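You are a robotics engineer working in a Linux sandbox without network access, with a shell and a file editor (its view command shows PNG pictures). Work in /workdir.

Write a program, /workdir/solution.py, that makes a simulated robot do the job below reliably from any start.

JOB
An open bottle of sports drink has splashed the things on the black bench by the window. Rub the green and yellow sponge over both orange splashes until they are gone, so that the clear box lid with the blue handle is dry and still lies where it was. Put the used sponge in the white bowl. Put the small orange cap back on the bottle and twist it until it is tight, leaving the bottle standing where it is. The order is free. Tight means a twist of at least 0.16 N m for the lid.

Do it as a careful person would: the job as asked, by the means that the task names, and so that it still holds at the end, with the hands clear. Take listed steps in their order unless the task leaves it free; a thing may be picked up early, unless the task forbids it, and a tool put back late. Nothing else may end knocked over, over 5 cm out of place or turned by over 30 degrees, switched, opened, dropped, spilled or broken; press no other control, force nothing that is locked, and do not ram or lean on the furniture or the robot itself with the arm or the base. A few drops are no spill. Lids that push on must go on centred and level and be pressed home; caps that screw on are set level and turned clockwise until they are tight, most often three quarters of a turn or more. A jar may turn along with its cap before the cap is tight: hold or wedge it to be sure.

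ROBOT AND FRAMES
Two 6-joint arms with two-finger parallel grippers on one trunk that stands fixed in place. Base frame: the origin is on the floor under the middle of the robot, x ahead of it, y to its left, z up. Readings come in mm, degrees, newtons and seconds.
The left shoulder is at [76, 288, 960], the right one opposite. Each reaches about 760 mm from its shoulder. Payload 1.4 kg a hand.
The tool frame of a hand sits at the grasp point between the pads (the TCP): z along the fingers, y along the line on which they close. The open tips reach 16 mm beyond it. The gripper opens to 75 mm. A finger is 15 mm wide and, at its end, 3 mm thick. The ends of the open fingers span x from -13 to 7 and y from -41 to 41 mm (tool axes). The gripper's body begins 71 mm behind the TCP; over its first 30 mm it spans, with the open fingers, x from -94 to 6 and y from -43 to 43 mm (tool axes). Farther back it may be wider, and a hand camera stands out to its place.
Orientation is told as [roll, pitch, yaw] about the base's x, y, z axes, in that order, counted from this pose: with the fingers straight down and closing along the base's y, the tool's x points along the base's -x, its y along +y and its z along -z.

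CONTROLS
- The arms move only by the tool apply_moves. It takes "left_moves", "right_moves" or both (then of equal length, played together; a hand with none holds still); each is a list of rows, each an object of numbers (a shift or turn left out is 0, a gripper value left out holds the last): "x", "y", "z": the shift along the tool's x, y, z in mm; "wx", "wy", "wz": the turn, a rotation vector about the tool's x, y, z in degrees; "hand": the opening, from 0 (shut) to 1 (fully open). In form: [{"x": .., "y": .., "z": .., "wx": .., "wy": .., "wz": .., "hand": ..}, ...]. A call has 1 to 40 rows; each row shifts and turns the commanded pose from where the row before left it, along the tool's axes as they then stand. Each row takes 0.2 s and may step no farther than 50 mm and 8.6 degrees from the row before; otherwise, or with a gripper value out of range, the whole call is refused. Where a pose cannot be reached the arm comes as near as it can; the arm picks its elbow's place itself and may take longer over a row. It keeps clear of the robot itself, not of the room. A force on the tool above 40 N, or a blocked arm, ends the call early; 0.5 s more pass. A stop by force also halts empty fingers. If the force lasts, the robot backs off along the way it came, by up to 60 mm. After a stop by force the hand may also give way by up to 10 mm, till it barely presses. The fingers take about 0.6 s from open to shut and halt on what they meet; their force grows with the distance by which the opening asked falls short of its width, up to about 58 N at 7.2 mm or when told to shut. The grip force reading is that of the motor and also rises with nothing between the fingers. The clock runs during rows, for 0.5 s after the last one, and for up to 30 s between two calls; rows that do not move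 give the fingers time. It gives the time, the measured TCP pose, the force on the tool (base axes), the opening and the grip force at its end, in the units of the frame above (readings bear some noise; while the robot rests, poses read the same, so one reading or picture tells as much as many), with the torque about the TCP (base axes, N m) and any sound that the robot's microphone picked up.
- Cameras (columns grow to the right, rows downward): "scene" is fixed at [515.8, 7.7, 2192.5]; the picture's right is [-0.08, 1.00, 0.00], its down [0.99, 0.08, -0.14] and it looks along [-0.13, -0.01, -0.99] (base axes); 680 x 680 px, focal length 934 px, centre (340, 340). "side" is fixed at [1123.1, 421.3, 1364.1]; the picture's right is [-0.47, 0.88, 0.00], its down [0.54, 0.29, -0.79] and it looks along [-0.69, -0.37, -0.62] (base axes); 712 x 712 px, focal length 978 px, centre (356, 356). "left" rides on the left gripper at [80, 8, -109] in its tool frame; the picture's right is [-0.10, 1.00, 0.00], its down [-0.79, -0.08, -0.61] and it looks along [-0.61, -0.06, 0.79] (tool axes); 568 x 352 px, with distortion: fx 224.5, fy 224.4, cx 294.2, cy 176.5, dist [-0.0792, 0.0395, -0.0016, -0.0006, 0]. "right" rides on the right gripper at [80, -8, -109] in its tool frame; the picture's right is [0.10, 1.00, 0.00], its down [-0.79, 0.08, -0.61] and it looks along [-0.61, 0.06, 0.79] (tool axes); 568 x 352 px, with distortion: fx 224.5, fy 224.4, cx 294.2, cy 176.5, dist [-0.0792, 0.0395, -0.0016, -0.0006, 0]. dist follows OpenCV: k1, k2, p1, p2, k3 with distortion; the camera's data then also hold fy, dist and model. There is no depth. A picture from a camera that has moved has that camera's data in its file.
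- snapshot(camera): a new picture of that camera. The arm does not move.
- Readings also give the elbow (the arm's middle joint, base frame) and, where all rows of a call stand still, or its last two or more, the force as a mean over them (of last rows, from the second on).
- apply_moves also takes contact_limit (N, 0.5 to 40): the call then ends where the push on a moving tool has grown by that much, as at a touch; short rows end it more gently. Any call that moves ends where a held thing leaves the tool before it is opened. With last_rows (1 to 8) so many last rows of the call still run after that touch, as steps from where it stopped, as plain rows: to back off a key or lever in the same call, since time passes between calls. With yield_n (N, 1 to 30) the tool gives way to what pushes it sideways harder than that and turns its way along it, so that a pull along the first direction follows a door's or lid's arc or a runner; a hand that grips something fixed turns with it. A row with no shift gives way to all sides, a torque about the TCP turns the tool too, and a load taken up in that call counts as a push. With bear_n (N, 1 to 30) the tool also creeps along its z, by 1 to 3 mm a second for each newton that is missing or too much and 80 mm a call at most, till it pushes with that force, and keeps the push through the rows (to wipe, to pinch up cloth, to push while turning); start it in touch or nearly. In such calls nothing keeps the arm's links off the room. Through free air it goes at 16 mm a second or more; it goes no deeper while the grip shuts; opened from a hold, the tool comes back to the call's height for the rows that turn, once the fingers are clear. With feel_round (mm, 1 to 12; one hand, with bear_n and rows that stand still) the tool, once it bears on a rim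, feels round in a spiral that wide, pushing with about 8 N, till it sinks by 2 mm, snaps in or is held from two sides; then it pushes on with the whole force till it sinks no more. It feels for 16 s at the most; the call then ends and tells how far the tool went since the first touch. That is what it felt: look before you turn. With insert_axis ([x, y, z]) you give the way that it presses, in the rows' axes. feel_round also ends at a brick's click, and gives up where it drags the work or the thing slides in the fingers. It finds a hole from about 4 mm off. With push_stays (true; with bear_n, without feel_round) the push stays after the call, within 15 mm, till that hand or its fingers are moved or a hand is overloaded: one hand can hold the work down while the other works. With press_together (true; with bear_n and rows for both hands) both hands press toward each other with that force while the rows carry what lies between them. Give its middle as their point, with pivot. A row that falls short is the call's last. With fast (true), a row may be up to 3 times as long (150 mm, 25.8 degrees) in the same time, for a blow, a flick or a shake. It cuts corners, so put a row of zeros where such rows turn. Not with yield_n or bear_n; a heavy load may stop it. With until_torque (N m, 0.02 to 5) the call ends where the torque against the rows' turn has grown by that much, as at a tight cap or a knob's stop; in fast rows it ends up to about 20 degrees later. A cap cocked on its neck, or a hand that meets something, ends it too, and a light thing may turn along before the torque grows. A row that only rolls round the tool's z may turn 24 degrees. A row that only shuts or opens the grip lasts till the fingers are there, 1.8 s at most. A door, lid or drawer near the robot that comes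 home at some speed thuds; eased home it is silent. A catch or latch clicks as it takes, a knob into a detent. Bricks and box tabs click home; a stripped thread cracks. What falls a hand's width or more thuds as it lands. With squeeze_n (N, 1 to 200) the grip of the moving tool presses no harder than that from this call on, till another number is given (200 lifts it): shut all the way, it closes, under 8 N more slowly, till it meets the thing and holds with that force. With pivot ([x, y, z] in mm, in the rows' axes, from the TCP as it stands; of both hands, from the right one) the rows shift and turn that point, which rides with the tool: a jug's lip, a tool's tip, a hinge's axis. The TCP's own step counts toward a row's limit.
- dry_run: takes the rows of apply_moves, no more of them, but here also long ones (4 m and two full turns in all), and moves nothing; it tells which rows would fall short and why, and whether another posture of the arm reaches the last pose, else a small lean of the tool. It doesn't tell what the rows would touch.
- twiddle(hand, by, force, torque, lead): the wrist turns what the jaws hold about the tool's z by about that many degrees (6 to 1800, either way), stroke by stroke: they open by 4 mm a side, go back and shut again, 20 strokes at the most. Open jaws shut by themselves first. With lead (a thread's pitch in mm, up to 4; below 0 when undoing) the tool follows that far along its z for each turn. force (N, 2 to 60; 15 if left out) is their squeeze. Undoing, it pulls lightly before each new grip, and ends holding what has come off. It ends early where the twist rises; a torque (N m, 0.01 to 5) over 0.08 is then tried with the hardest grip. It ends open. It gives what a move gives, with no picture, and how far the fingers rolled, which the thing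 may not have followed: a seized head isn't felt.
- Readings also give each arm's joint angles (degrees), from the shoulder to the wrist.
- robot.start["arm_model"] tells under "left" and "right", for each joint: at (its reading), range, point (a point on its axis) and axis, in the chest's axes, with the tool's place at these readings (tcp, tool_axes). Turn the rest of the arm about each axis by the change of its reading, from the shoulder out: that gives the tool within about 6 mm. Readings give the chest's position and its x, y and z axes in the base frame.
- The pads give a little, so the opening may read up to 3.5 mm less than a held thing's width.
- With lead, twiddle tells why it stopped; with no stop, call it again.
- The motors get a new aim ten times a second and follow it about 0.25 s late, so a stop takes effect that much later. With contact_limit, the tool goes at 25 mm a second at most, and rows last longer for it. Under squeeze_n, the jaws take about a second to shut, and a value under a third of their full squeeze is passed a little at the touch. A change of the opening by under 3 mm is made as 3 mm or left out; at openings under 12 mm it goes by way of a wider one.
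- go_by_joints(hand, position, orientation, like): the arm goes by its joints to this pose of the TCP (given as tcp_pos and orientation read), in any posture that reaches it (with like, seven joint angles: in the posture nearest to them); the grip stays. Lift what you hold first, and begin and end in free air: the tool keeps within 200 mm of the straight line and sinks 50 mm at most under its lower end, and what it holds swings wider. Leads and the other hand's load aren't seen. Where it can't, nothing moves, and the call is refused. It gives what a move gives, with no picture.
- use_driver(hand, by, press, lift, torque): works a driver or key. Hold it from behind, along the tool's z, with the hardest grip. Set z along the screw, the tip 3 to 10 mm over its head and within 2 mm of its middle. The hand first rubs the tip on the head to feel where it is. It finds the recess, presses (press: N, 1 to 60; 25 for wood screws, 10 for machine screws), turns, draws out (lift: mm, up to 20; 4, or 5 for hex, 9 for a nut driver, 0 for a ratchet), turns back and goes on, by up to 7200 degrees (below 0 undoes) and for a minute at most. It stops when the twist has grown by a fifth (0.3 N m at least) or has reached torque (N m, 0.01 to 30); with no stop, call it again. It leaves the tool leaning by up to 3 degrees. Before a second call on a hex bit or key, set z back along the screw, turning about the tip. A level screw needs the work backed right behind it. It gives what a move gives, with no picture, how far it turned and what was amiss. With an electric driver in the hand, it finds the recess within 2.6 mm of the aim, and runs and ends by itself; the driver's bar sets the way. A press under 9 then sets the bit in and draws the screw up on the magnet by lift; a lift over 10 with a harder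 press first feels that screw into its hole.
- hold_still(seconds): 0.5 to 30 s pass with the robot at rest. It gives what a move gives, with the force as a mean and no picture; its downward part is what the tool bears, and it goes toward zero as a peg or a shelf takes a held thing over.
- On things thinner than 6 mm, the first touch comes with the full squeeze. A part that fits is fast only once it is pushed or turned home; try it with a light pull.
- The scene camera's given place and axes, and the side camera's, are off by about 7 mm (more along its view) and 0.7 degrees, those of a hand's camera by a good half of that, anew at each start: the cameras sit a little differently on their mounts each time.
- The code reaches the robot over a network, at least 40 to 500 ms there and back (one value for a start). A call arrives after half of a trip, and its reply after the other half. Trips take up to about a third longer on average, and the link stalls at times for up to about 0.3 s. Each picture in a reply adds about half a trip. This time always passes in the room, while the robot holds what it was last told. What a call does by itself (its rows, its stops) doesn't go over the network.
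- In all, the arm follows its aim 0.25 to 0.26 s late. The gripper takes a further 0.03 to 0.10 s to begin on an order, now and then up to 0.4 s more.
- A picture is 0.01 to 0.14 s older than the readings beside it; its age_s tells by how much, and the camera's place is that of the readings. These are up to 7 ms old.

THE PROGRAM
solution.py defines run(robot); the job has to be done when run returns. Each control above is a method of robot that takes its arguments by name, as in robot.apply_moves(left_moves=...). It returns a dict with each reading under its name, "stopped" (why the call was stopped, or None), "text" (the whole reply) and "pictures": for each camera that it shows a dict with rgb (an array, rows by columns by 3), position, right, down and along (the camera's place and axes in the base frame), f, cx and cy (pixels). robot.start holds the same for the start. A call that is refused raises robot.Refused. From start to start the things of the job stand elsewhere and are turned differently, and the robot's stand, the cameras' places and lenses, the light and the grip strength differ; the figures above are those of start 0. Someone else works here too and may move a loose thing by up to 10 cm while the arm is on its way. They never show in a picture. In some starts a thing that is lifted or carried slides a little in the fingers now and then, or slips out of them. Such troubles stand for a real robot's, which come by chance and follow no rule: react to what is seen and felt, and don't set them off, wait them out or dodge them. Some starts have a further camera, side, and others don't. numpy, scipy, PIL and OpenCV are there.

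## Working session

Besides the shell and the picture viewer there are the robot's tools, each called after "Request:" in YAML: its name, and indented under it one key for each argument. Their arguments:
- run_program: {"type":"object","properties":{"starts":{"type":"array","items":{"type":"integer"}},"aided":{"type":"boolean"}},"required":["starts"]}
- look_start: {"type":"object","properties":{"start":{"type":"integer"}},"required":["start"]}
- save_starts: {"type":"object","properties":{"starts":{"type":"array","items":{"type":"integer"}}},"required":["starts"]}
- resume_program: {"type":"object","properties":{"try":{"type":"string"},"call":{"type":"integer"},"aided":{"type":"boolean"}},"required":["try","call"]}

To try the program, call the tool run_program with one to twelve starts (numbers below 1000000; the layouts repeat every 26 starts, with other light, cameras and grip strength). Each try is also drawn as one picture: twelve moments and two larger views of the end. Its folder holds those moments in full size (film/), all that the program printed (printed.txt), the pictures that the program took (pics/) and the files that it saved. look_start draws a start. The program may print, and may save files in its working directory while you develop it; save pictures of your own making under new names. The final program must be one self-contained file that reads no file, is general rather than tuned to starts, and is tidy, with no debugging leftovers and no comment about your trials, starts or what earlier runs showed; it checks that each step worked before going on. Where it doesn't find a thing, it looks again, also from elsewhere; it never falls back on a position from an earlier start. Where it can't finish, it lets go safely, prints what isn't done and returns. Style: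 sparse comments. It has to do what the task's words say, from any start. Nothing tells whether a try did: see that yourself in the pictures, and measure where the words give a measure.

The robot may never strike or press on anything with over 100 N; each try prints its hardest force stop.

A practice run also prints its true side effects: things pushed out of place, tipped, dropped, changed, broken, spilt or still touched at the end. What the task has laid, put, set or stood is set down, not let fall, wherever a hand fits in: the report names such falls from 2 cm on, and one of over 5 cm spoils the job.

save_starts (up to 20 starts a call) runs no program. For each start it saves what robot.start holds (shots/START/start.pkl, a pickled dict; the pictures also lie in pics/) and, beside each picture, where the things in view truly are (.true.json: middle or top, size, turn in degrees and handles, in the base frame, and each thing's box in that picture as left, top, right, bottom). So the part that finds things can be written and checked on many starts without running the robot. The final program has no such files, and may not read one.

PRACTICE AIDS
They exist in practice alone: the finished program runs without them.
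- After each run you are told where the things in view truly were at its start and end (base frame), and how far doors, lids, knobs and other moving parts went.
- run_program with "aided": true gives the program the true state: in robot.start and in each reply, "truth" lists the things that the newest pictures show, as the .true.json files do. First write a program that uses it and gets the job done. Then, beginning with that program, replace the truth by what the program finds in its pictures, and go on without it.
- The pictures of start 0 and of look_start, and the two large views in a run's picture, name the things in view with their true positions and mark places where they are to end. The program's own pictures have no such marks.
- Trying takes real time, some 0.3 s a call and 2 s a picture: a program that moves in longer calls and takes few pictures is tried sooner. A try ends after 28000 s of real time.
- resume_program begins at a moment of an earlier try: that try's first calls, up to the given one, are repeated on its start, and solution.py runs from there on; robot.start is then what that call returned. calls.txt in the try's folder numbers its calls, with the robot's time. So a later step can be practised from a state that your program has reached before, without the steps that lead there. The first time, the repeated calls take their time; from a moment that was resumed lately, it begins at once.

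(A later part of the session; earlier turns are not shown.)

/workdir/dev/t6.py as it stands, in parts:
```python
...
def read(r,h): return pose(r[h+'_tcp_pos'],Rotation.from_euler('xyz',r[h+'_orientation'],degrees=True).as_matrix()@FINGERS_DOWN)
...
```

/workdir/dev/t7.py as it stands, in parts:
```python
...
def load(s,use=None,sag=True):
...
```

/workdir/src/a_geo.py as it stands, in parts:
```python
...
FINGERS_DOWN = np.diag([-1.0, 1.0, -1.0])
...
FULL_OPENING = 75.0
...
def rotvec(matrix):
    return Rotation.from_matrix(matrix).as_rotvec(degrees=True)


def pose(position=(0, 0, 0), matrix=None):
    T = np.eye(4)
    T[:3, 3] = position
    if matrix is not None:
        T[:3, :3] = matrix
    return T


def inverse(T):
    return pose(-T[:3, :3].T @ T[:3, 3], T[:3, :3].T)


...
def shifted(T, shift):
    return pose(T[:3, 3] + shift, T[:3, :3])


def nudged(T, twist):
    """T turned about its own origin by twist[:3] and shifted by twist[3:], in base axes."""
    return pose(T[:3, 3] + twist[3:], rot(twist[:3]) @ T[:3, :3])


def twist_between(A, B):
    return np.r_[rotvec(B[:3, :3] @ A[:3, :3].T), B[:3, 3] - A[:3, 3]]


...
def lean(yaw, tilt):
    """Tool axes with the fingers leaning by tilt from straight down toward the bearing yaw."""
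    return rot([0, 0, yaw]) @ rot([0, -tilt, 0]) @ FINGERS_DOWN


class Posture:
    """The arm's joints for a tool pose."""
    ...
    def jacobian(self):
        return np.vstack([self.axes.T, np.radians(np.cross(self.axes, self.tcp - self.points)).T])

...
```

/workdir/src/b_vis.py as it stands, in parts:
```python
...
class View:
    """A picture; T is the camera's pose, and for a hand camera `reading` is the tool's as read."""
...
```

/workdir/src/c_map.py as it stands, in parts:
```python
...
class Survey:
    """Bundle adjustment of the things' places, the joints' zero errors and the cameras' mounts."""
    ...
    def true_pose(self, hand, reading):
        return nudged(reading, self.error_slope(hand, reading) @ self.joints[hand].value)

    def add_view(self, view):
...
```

View /workdir/start0/pics/000_side.png

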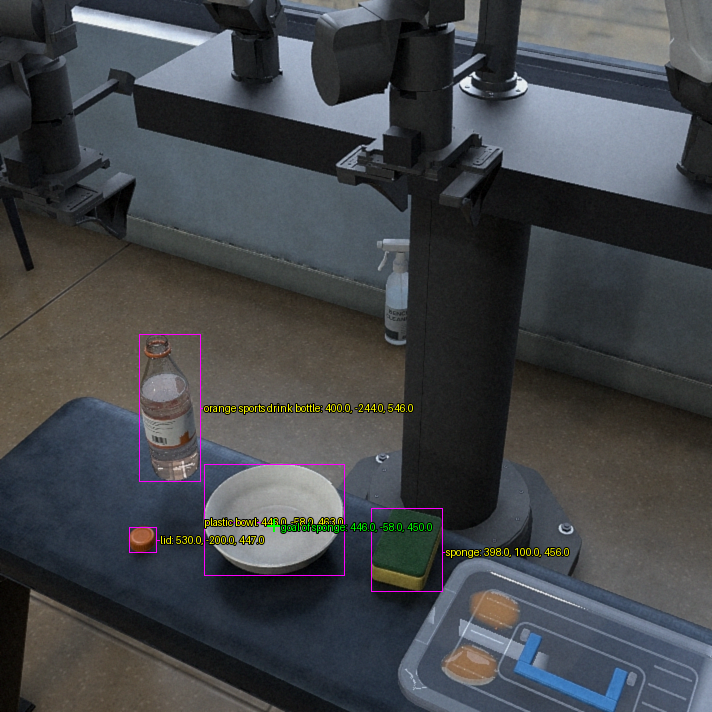

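View /workdir/runs/004_start24/film.png

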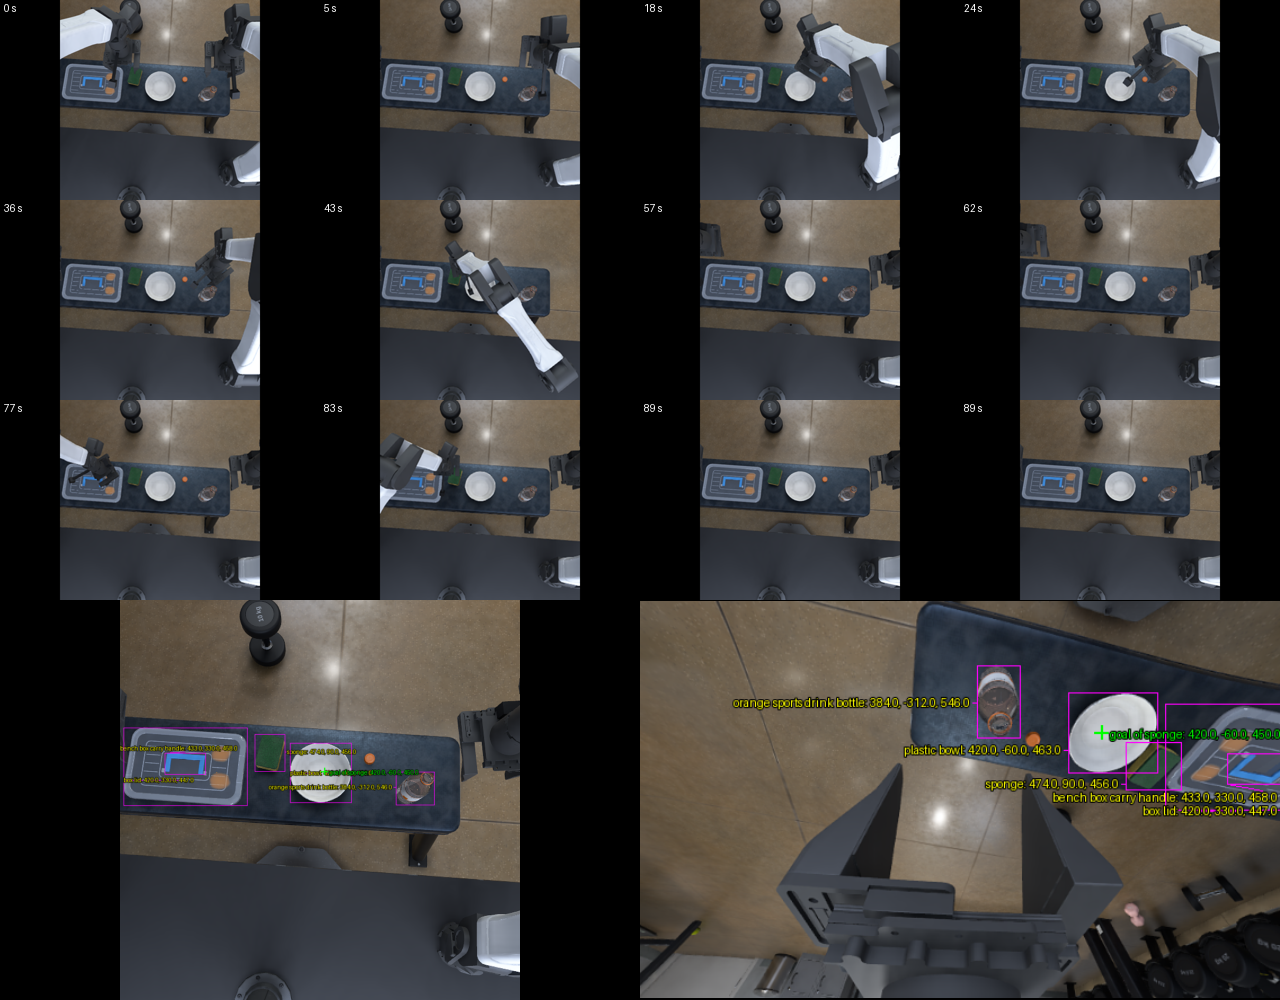

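```bash
cd /workdir/dev; cat > t10.py <<'EOF'
from t6 import *
for s in (24,19,16,7):
    L=pickle.load(open(f'/workdir/runs/004_start{s}/log.pkl','rb'))
    prev={h:read(L[0][1],h) for h in('left','right')}
    print(s)
    for tag,r in L:
        if tag[0]=='go':
            h=tag[1]; C=pose(*tag[2]); R=read(r,h)
            if any('out of reach' in k for k in r): 
                if h=='right': prev[h]=None
                continue
            if prev[h] is None: continue
            tw=twist_between(prev[h],C)
            if np.linalg.norm(tw)<1e-6: continue
            qs=np.array([Posture(h,nudged(prev[h],tw*a)).joints for a in np.linspace(0,1,20)])
            sl=np.zeros(6); d=np.array([.18,.72,.4,.3,.33,.3])
            for a,b in zip(qs,qs[1:]): sl=np.clip(sl+b-a,-d,d)
            print('  ',h[0],np.round(Posture(h,C).joints-Posture(h,R).joints,2),np.round(sl/d,1),np.round(Posture(h,C).joints), np.round(Posture(h,R).joints-np.array(r[h+'_joint angles'])[[0,1,3,4,5,6]]*[1,1,1,1,1,1],1) if 0 else '')
            prev[h]=C
EOF
python t10.py | head -60
```

```text
24
   l [ 0.06 -0.17  0.14  0.27 -0.38  0.06] [ 1.  -1.   1.   1.  -0.9  1. ] [  5.  17. 116.  47.   0.   5.] 
   r [ 0.45 -0.55  0.69 -0.76 -0.67  0.37] [ 1. -1.  1. -1. -1.  1.] [  8.  19. 120.  17.  -4.   8.] 
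   r [ 0.22  0.75 -0.44 -0.04  0.42  0.32] [ 1.  1. -1.  1.  1.  1.] [21. 40. 92. 48.  0. 21.] 
   r [ 0.27 -0.78  0.47 -0.17  0.18 -0.33] [ 1. -1.  1. -1.  0. -1.] [ 27.  40.  93.  47.   0. -33.] 
   r [ 0.29 -0.51 -0.09  0.15  0.05 -0.31] [ 1. -1.  1. -1.  0. -1.] [ 30.  35. 101.  44.   0. -70.] 
   r [-0.33 -0.97  0.73 -0.58  0.12  0.17] [-1. -1.  1. -1.  0.  1.] [ 18.  35. 101.  44.   0.  68.] 
   r [ 0.32  0.82 -0.56  0.19  0.25 -0.32] [ 1.   1.  -1.   1.   0.9 -1. ] [19. 60. 63. 77.  6. 18.] 
   r [ 0.25 -0.73  0.53 -0.42 -0.35  0.15] [ 1. -1.  1. -1. -1.  1.] [ 25.  26. 116.  20.  -8.  23.] 
   r [ 0.09  1.21 -0.94  0.4   0.29 -0.31] [-1.  1. -1.  1.  1. -1.] [ 7. 53. 96. 31.  0.  7.] 
   r [ 0.12 -0.81  0.35 -0.47  0.46 -0.41] [-1. -1.  1. -1.  1. -1.] [  8.  44. 115.  10.  10. -41.] 
   r [-0.41  0.25  0.13 -0.29 -0.2   0.39] [-1.  1. -1.  1. -1.  1.] [  2.  50. 102.  28.   0.  52.] 
   r [ 0.13  0.65 -0.26  0.04 -0.25 -0.37] [ 1.  1. -1.  1.  0. -1.] [36. 59. 83. 38.  0.  6.] 
   l [-0.2   0.45  0.48 -0.57  0.44 -0.2 ] [-1.  1.  1. -1.  1. -1.] [ -8.  19. 120.  17.   4.  -8.] 
   l [ 0.02  1.06 -0.9   0.33 -0.4  -0.28] [-1.  1. -1.  1. -1. -1.] [-21.  40.  92.  48.   0. -21.] 
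   l [-0.13 -0.75  0.1  -0.13 -0.26  0.27] [-1. -1.  1. -1.  0.  1.] [-27.  40.  93.  47.   0.  33.] 
   l [ 0.04 -0.8   0.3  -0.41 -0.17 -0.56] [ 1. -1.  1. -1.  0. -1.] [-18.  35. 101.  44.   0. -68.] 
   l [-0.26  0.53 -0.16  0.29 -0.23  0.02] [-1.   1.  -1.   1.  -0.9  1. ] [-19.  60.  63.  77.  -6. -18.] 
   l [ 0.26  0.87  0.28 -0.68  0.31  0.06] [ 1.  1.  1. -1.  1.  1.] [-11.  71.  89.  21.   0. -11.] 
   l [ 0.07 -0.84  0.41 -0.48 -0.39  0.29] [ 0.9 -1.   1.  -1.  -1.   1. ] [-12.  64. 107.  -1. -11.  47.] 
   l [ 0.14 -0.27 -0.38  0.52  0.27 -0.41] [-0.8  0.3 -1.   1.   1.  -1. ] [-13.  64. 106.   3.  13. -62.] 
   l [-0.1   0.49 -0.04  0.15 -0.15  0.09] [-1.   1.  -1.  -0.8 -1.   1. ] [-28.  79.  86.  -2.   9. -27.] 
   l [ 0.19 -0.96  0.42 -0.51 -0.14  0.03] [ 1.  -0.9  1.  -1.  -1.   1. ] [-25.  77.  97. -21. -12.  22.] 
   l [ 0.11 -1.03  0.18 -0.01  0.52 -0.39] [ 1. -1. -1.  1.  1. -1.] [  5.  17. 116.  47.   0.   5.] 
19
   l [ 0.18 -0.77  0.08  0.44 -0.63  0.18] [ 1.  -1.   1.   0.1 -1.   1. ] [  5.  17. 116.  47.   0.   5.] 
   r [ 0.13 -0.71  0.78 -0.82 -0.48  0.35] [ 1. -1.  1. -1. -1.  1.] [  8.  19. 120.  17.  -4.   8.] 
   r [-0.07  0.83 -0.68  0.34  0.4   0.13] [ 1.  1. -1.  1.  1.  1.] [21. 40. 92. 48.  0. 21.] 
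   r [ 0.2  -0.86  0.23 -0.35  0.14 -0.4 ] [ 1. -1.  1. -1.  0. -1.] [ 27.  40.  93.  47.   0. -33.] 
   r [ 0.06 -0.65  0.43 -0.32  0.01 -0.24] [ 1. -1.  1. -1.  0. -1.] [ 30.  35. 101.  44.   0. -70.] 
   r [-0.29 -1.03  0.74 -0.66  0.07  0.21] [-1. -1.  1. -1.  0.  1.] [ 18.  35. 101.  44.   0.  68.] 
   r [ 0.12  0.57 -0.35  0.08  0.35 -0.48] [ 1.   1.  -1.   1.   0.9 -1. ] [19. 60. 63. 77.  6. 18.] 
   r [ 0.28 -0.77  0.72 -0.59 -0.56  0.08] [ 1. -1.  1. -1. -1.  1.] [ 25.  26. 116.  20.  -8.  23.] 
   r [-0.35  0.35 -0.14  0.06  0.24 -0.25] [-1.  1. -1.  1.  1. -1.] [ 7. 53. 96. 31.  0.  7.] 
   r [-0.14 -0.62  0.23 -0.3   0.6  -0.32] [-1. -1.  1. -1.  1. -1.] [  8.  44. 115.  10.  10. -41.] 
   r [-0.25  0.47 -0.14 -0.01 -0.25  0.25] [-1.  1. -1.  1. -1.  1.] [  2.  50. 102.  28.   0.  52.] 
   r [ 0.13  0.66 -0.25 -0.09 -0.17 -0.17] [ 1.  1. -1.  1.  0. -1.] [36. 59. 83. 38.  0.  6.] 
   l [-0.26  0.28  0.74 -0.67  0.37 -0.25] [-1.  1.  1. -1.  1. -1.] [ -8.  19. 120.  17.   4.  -8.] 
   l [-0.03  0.86 -0.98  0.59 -0.18 -0.23] [-1.  1. -1.  1. -1. -1.] [-21.  40.  92.  48.   0. -21.] 
   l [-0.22 -0.7   0.28 -0.3   0.02  0.38] [-1. -1.  1. -1.  0.  1.] [-27.  40.  93.  47.   0.  33.] 
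   l [ 0.16 -0.68  0.08 -0.03 -0.05 -0.64] [ 1. -1.  1. -1.  0. -1.] [-18.  35. 101.  44.   0. -68.] 
   l [-0.2   0.63 -0.34  0.41 -0.44  0.36] [-1.   1.  -1.   1.  -0.9  1. ] [-19.  60.  63.  77.  -6. -18.] 
   l [ 0.31  0.16  0.93 -0.81  0.35  0.41] [ 1.  1.  1. -1.  1.  1.] [-11.  71.  89.  21.   0. -11.] 
   l [ 0.14 -0.86  0.18 -0.15 -0.33  0.37] [ 0.9 -1.   1.  -1.  -1.   1. ] [-12.  64. 107.  -1. -11.  47.] 
   l [ 0.13 -0.31 -0.11  0.09  0.17 -0.28] [-0.8  0.3 -1.   1.   1.  -1. ] [-13.  64. 106.   3.  13. -62.] 
   l [-0.12  0.59 -0.28  0.07 -0.14  0.1 ] [-1.   1.  -1.  -0.8 -1.   1. ] [-28.  79.  86.  -2.   9. -27.] 
   l [ 0.27 -0.96  0.31 -0.34 -0.27  0.12] [ 1.  -0.9  1.  -1.  -1.   1. ] [-25.  77.  97. -21. -12.  22.] 
   l [ 0.3  -0.63 -0.63  0.63  0.34 -0.4 ] [ 1. -1. -1.  1.  1. -1.] [  5.  17. 116.  47.   0.   5.] 
16
   l [ 0.04 -0.56 -0.45  0.26 -0.47  0.14] [ 1. -1. -1.  1. -1.  1.] [  5.  17. 116.  47.   0.   5.] 
   r [ 0.02 -0.9   0.49 -0.36 -0.24  0.25] [ 1. -1.  1. -1. -1.  1.] [  8.  19. 120.  17.  -4.   8.] 
   r [ 0.19  0.78 -0.93  0.74  0.12  0.29] [ 1.  1. -1.  1.  1.  1.] [21. 40. 92. 48.  0. 21.] 
   r [ 0.19 -0.65  0.42 -0.26 -0.04 -0.11] [ 1. -1.  1. -1.  0. -1.] [ 27.  40.  93.  47.   0. -33.] 
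   r [ 0.19 -0.77  0.44 -0.45 -0.19 -0.41] [ 1. -1.  1. -1.  0. -1.] [ 30.  35. 101.  44.   0. -70.] 
   r [-0.16 -1.09  0.77 -0.57 -0.06  0.54] [-1. -1.  1. -1.  0.  1.] [ 18.  35. 101.  44.   0.  68.] 
   r [ 0.14  0.82 -0.68  0.7   0.04 -0.43] [ 1.   1.  -1.   1.   0.9 -1. ] [19. 60. 63. 77.  6. 18.] 
   r [ 0.15 -0.68  0.29 -0.15 -0.29  0.07] [ 1. -1.  1. -1. -1.  1.] [ 25.  26. 116.  20.  -8.  23.] 
   r [-0.1   0.6  -0.07 -0.09  0.46 -0.5 ] [-1.  1. -1.  1.  1. -1.] [ 7. 53. 96. 31.  0.  7.] 
   r [-0.02 -1.02  0.48 -0.29  0.28 -0.56] [-1. -1.  1. -1.  1. -1.] [  8.  44. 115.  10.  10. -41.] 
   r [-0.16  0.56 -0.21  0.03 -0.17  0.34] [-1.  1. -1.  1. -1.  1.] [  2.  50. 102.  28.   0.  52.] Exception ignored on flushing sys.stdout:
BrokenPipeError: [Errno 32] Broken pipe
```

```bash
cd /workdir; cat > src/d_arm.py <<'EOF'
JOINT_PLAY = np.array([0.18, 0.72, 0.4, 0.3, 0.33, 0.3])


def line(A, B, step=30.0, turn=5.0):
    """Poses from A to B, easing out toward the end."""
    twist = twist_between(A, B)
    count = int(np.ceil(max(np.linalg.norm(twist[3:]) / step, np.linalg.norm(twist[:3]) / turn, 1e-3)))
    shares = np.cumsum([1.0] * count + ([0.6, 0.3, 0.1] if count > 1 else [0.3]))
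    return [nudged(A, twist * share / shares[-1]) for share in shares]


class Arm:
    """Moves one arm in true poses, allowing for its reading errors and for the friction in its joints."""

    def __init__(self, robot, hand, survey):
        self.robot, self.hand, self.survey = robot, hand, survey
        self.note(robot.start)
        self.command = self.reading
        self.mount = inverse(self.reading) @ View(hand, robot.start["pictures"][hand]).given
        self.play = np.array([-JOINT_PLAY, JOINT_PLAY])
        self.last_view = None

    def note(self, reply):
        self.reply = reply
        turn = Rotation.from_euler("xyz", reply[self.hand + "_orientation"], degrees=True).as_matrix()
        self.reading = pose(reply[self.hand + "_tcp_pos"], turn @ FINGERS_DOWN)
        self.opening = reply[self.hand + "_opening"]
        self.force = np.array(reply[self.hand + "_contact_force"])

    def true(self, reading):
        T = self.survey.true_pose(self.hand, reading)
        if self.last_view is None:
            return T
        away = np.linalg.norm(twist_between(self.last_view.reading, reading) * [3, 3, 3, 1, 1, 1])
        return nudged(T, self.last_view.slack.value * np.exp(-(away / 120) ** 2))

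    @property
    def T(self):
        return self.true(self.reading)

    def as_read(self, T):
        reading = T
        for _ in range(4):
            reading = nudged(reading, twist_between(self.true(reading), T))
        return reading

    def joints(self, reading):
        return Posture(self.hand, reading).joints

    def send(self, commands, opening=None, **options):
        rows = []
        for command in commands:
            step = inverse(self.command) @ command
            rows.append(dict(zip(("x", "y", "z", "wx", "wy", "wz"), map(float, np.r_[step[:3, 3], rotvec(step[:3, :3])]))))
            self.command = command
        if opening is not None:
            rows[0]["hand"] = float(np.clip(opening / FULL_OPENING, 0, 1))
        self.note(self.robot.apply_moves(**{self.hand + "_moves": rows}, **options))
        return self.reply["stopped"]

    def follow(self, readings, **options):
        """Lead each joint by its play, so that it arrives in spite of its friction."""
        at, aim = self.joints(self.reading), self.joints(self.command)
        commands = []
        for reading in readings:
            posture = Posture(self.hand, reading)
            moving = abs(posture.joints - at) > 0.04
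            aim = np.where(moving, posture.joints + np.where(posture.joints > at, *self.play[::-1]), aim)
            at = np.where(moving, posture.joints, at)
            commands.append(nudged(reading, posture.jacobian() @ (aim - posture.joints)))
        for k in range(0, len(commands), 40):
            stopped = self.send(commands[k:k + 40], **options)
            if stopped:
                return stopped
        return None

    def move(self, T, step=30.0, **options):
        return self.follow(line(self.reading, self.as_read(T), step), **options)

    def settle(self, T, tolerance=0.5, tries=5):
        """Creep to T, learning the joints' play on the way."""
        goal = self.as_read(T)
        for _ in range(tries):
            off = twist_between(self.reading, goal)
            if np.linalg.norm(off[3:]) < tolerance and np.linalg.norm(off[:3]) < 0.6 * tolerance:
                return True
            before = self.joints(self.reading)
            wanted = self.joints(goal) - before
            self.follow(line(self.reading, goal, 3.0, 1.0) + [goal])
            moved = self.joints(self.reading) - before
            lead = self.joints(self.command) - before - moved
            print("   settle", np.round(off, 1), np.round(wanted, 2), np.round(moved, 2), np.round(lead, 2), file=LOG)
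            for j in np.flatnonzero(abs(wanted) > 0.08):
                side = int(wanted[j] > 0)
                self.play[side, j] += 0.7 * (lead[j] - self.play[side, j])
        print("   settle end", np.round(twist_between(self.reading, goal), 1), file=LOG)
        return False

    def grip(self, opening, **options):
        self.send([self.command], opening, **options)

    def look(self):
        picture = self.robot.snapshot(camera=self.hand)["pictures"][self.hand]
        view = View(self.hand, picture, opening=self.opening)
        view.reading = self.reading = view.given @ inverse(self.mount)
        self.survey.add_view(view)
        self.last_view = view
        return view


EOF
cat > dev/e3.py <<'EOF'
import pickle
np.set_printoptions(linewidth=200,suppress=True)
LOG=open('log.txt','w')
def P(*a): print(*a,file=LOG); LOG.flush()
def run(robot):
    S=Survey(); a=Arm(robot,'right',S); a.true=lambda r:r
    rng=np.random.default_rng(0)
    for p,y,t in [([400,-150,800],0,0),([420,-250,740],30,20),([480,-100,600],10,20),([400,-200,760],-30,0)]:
        T=pose(p,lean(y,t)); a.move(T); P('move',p,np.round(twist_between(a.reading,T),1)); P(a.settle(T,.4,6),np.round(a.play,2).tolist())
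        for d in ([0,0,-20],[0,0,-5],[2,0,0],[0,-2,0],[0,0,-8],[0,0,25]):
            T=shifted(T,d); a.move(T,step=4); P(' small',d,np.round(twist_between(a.reading,T),1)); P(a.settle(T,.4,4))
        r0=a.reading; a.note(robot.hold_still(seconds=5)); P('creep',np.round(twist_between(r0,a.reading),2))
    r=robot.go_by_joints(hand='right',position=[400,-200,770],orientation=[0,0,-30]); a.note(r); P(r['text'])
    P(np.round(a.joints(pose([400,-200,770],lean(-30,0)))-a.joints(a.reading),2))
EOF
cat > dev/build.sh <<'EOF'
#!/bin/bash
cd /workdir; cat "$@" > solution.py; python -m py_compile solution.py && wc -l solution.py
EOF
chmod +x dev/build.sh; dev/build.sh src/a_geo.py src/b_vis.py src/c_map.py src/d_arm.py dev/e3.py
```

```text
552 solution.py
```

Request:
run_program:
  starts: [24]
  aided: true

```text
start 24: the program ran to its end; ended at 216 s after 147 calls; force stops 0; side effects: none; picture: runs/005_start24/film.png
truly, at the start (base frame, mm): sponge middle [474.0, 90.0, 456.0]; plastic bowl middle [420.0, -60.0, 463.0], turned 90.0 degrees; orange sports drink bottle middle [384.0, -312.0, 546.0], turned 50.0 degrees; lid middle [480.0, -200.0, 447.0], turned 90.0 degrees; bench box carry handle middle [433.0, 330.0, 458.0], turned to -0.0 degrees (shut 0.0, open 92.0); box lid middle [420.0, 330.0, 447.0], turned 90.0 degrees
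truly, at the end (base frame, mm): sponge middle [474.0, 90.0, 456.0]; plastic bowl middle [420.0, -60.0, 463.0], turned 90.0 degrees; orange sports drink bottle middle [384.0, -312.0, 546.0], turned 50.0 degrees; lid middle [480.0, -200.0, 447.0], turned 90.0 degrees; bench box carry handle middle [433.0, 330.0, 458.0], turned to -0.0 degrees (shut 0.0, open 92.0); box lid middle [420.0, 330.0, 447.0], turned 90.0 degrees
truly, parts that move: bench box carry handle turns from 0 (shut) to 92 (open) degrees: -0 at the start, -0 to -0 on the way, -0 at the end
```

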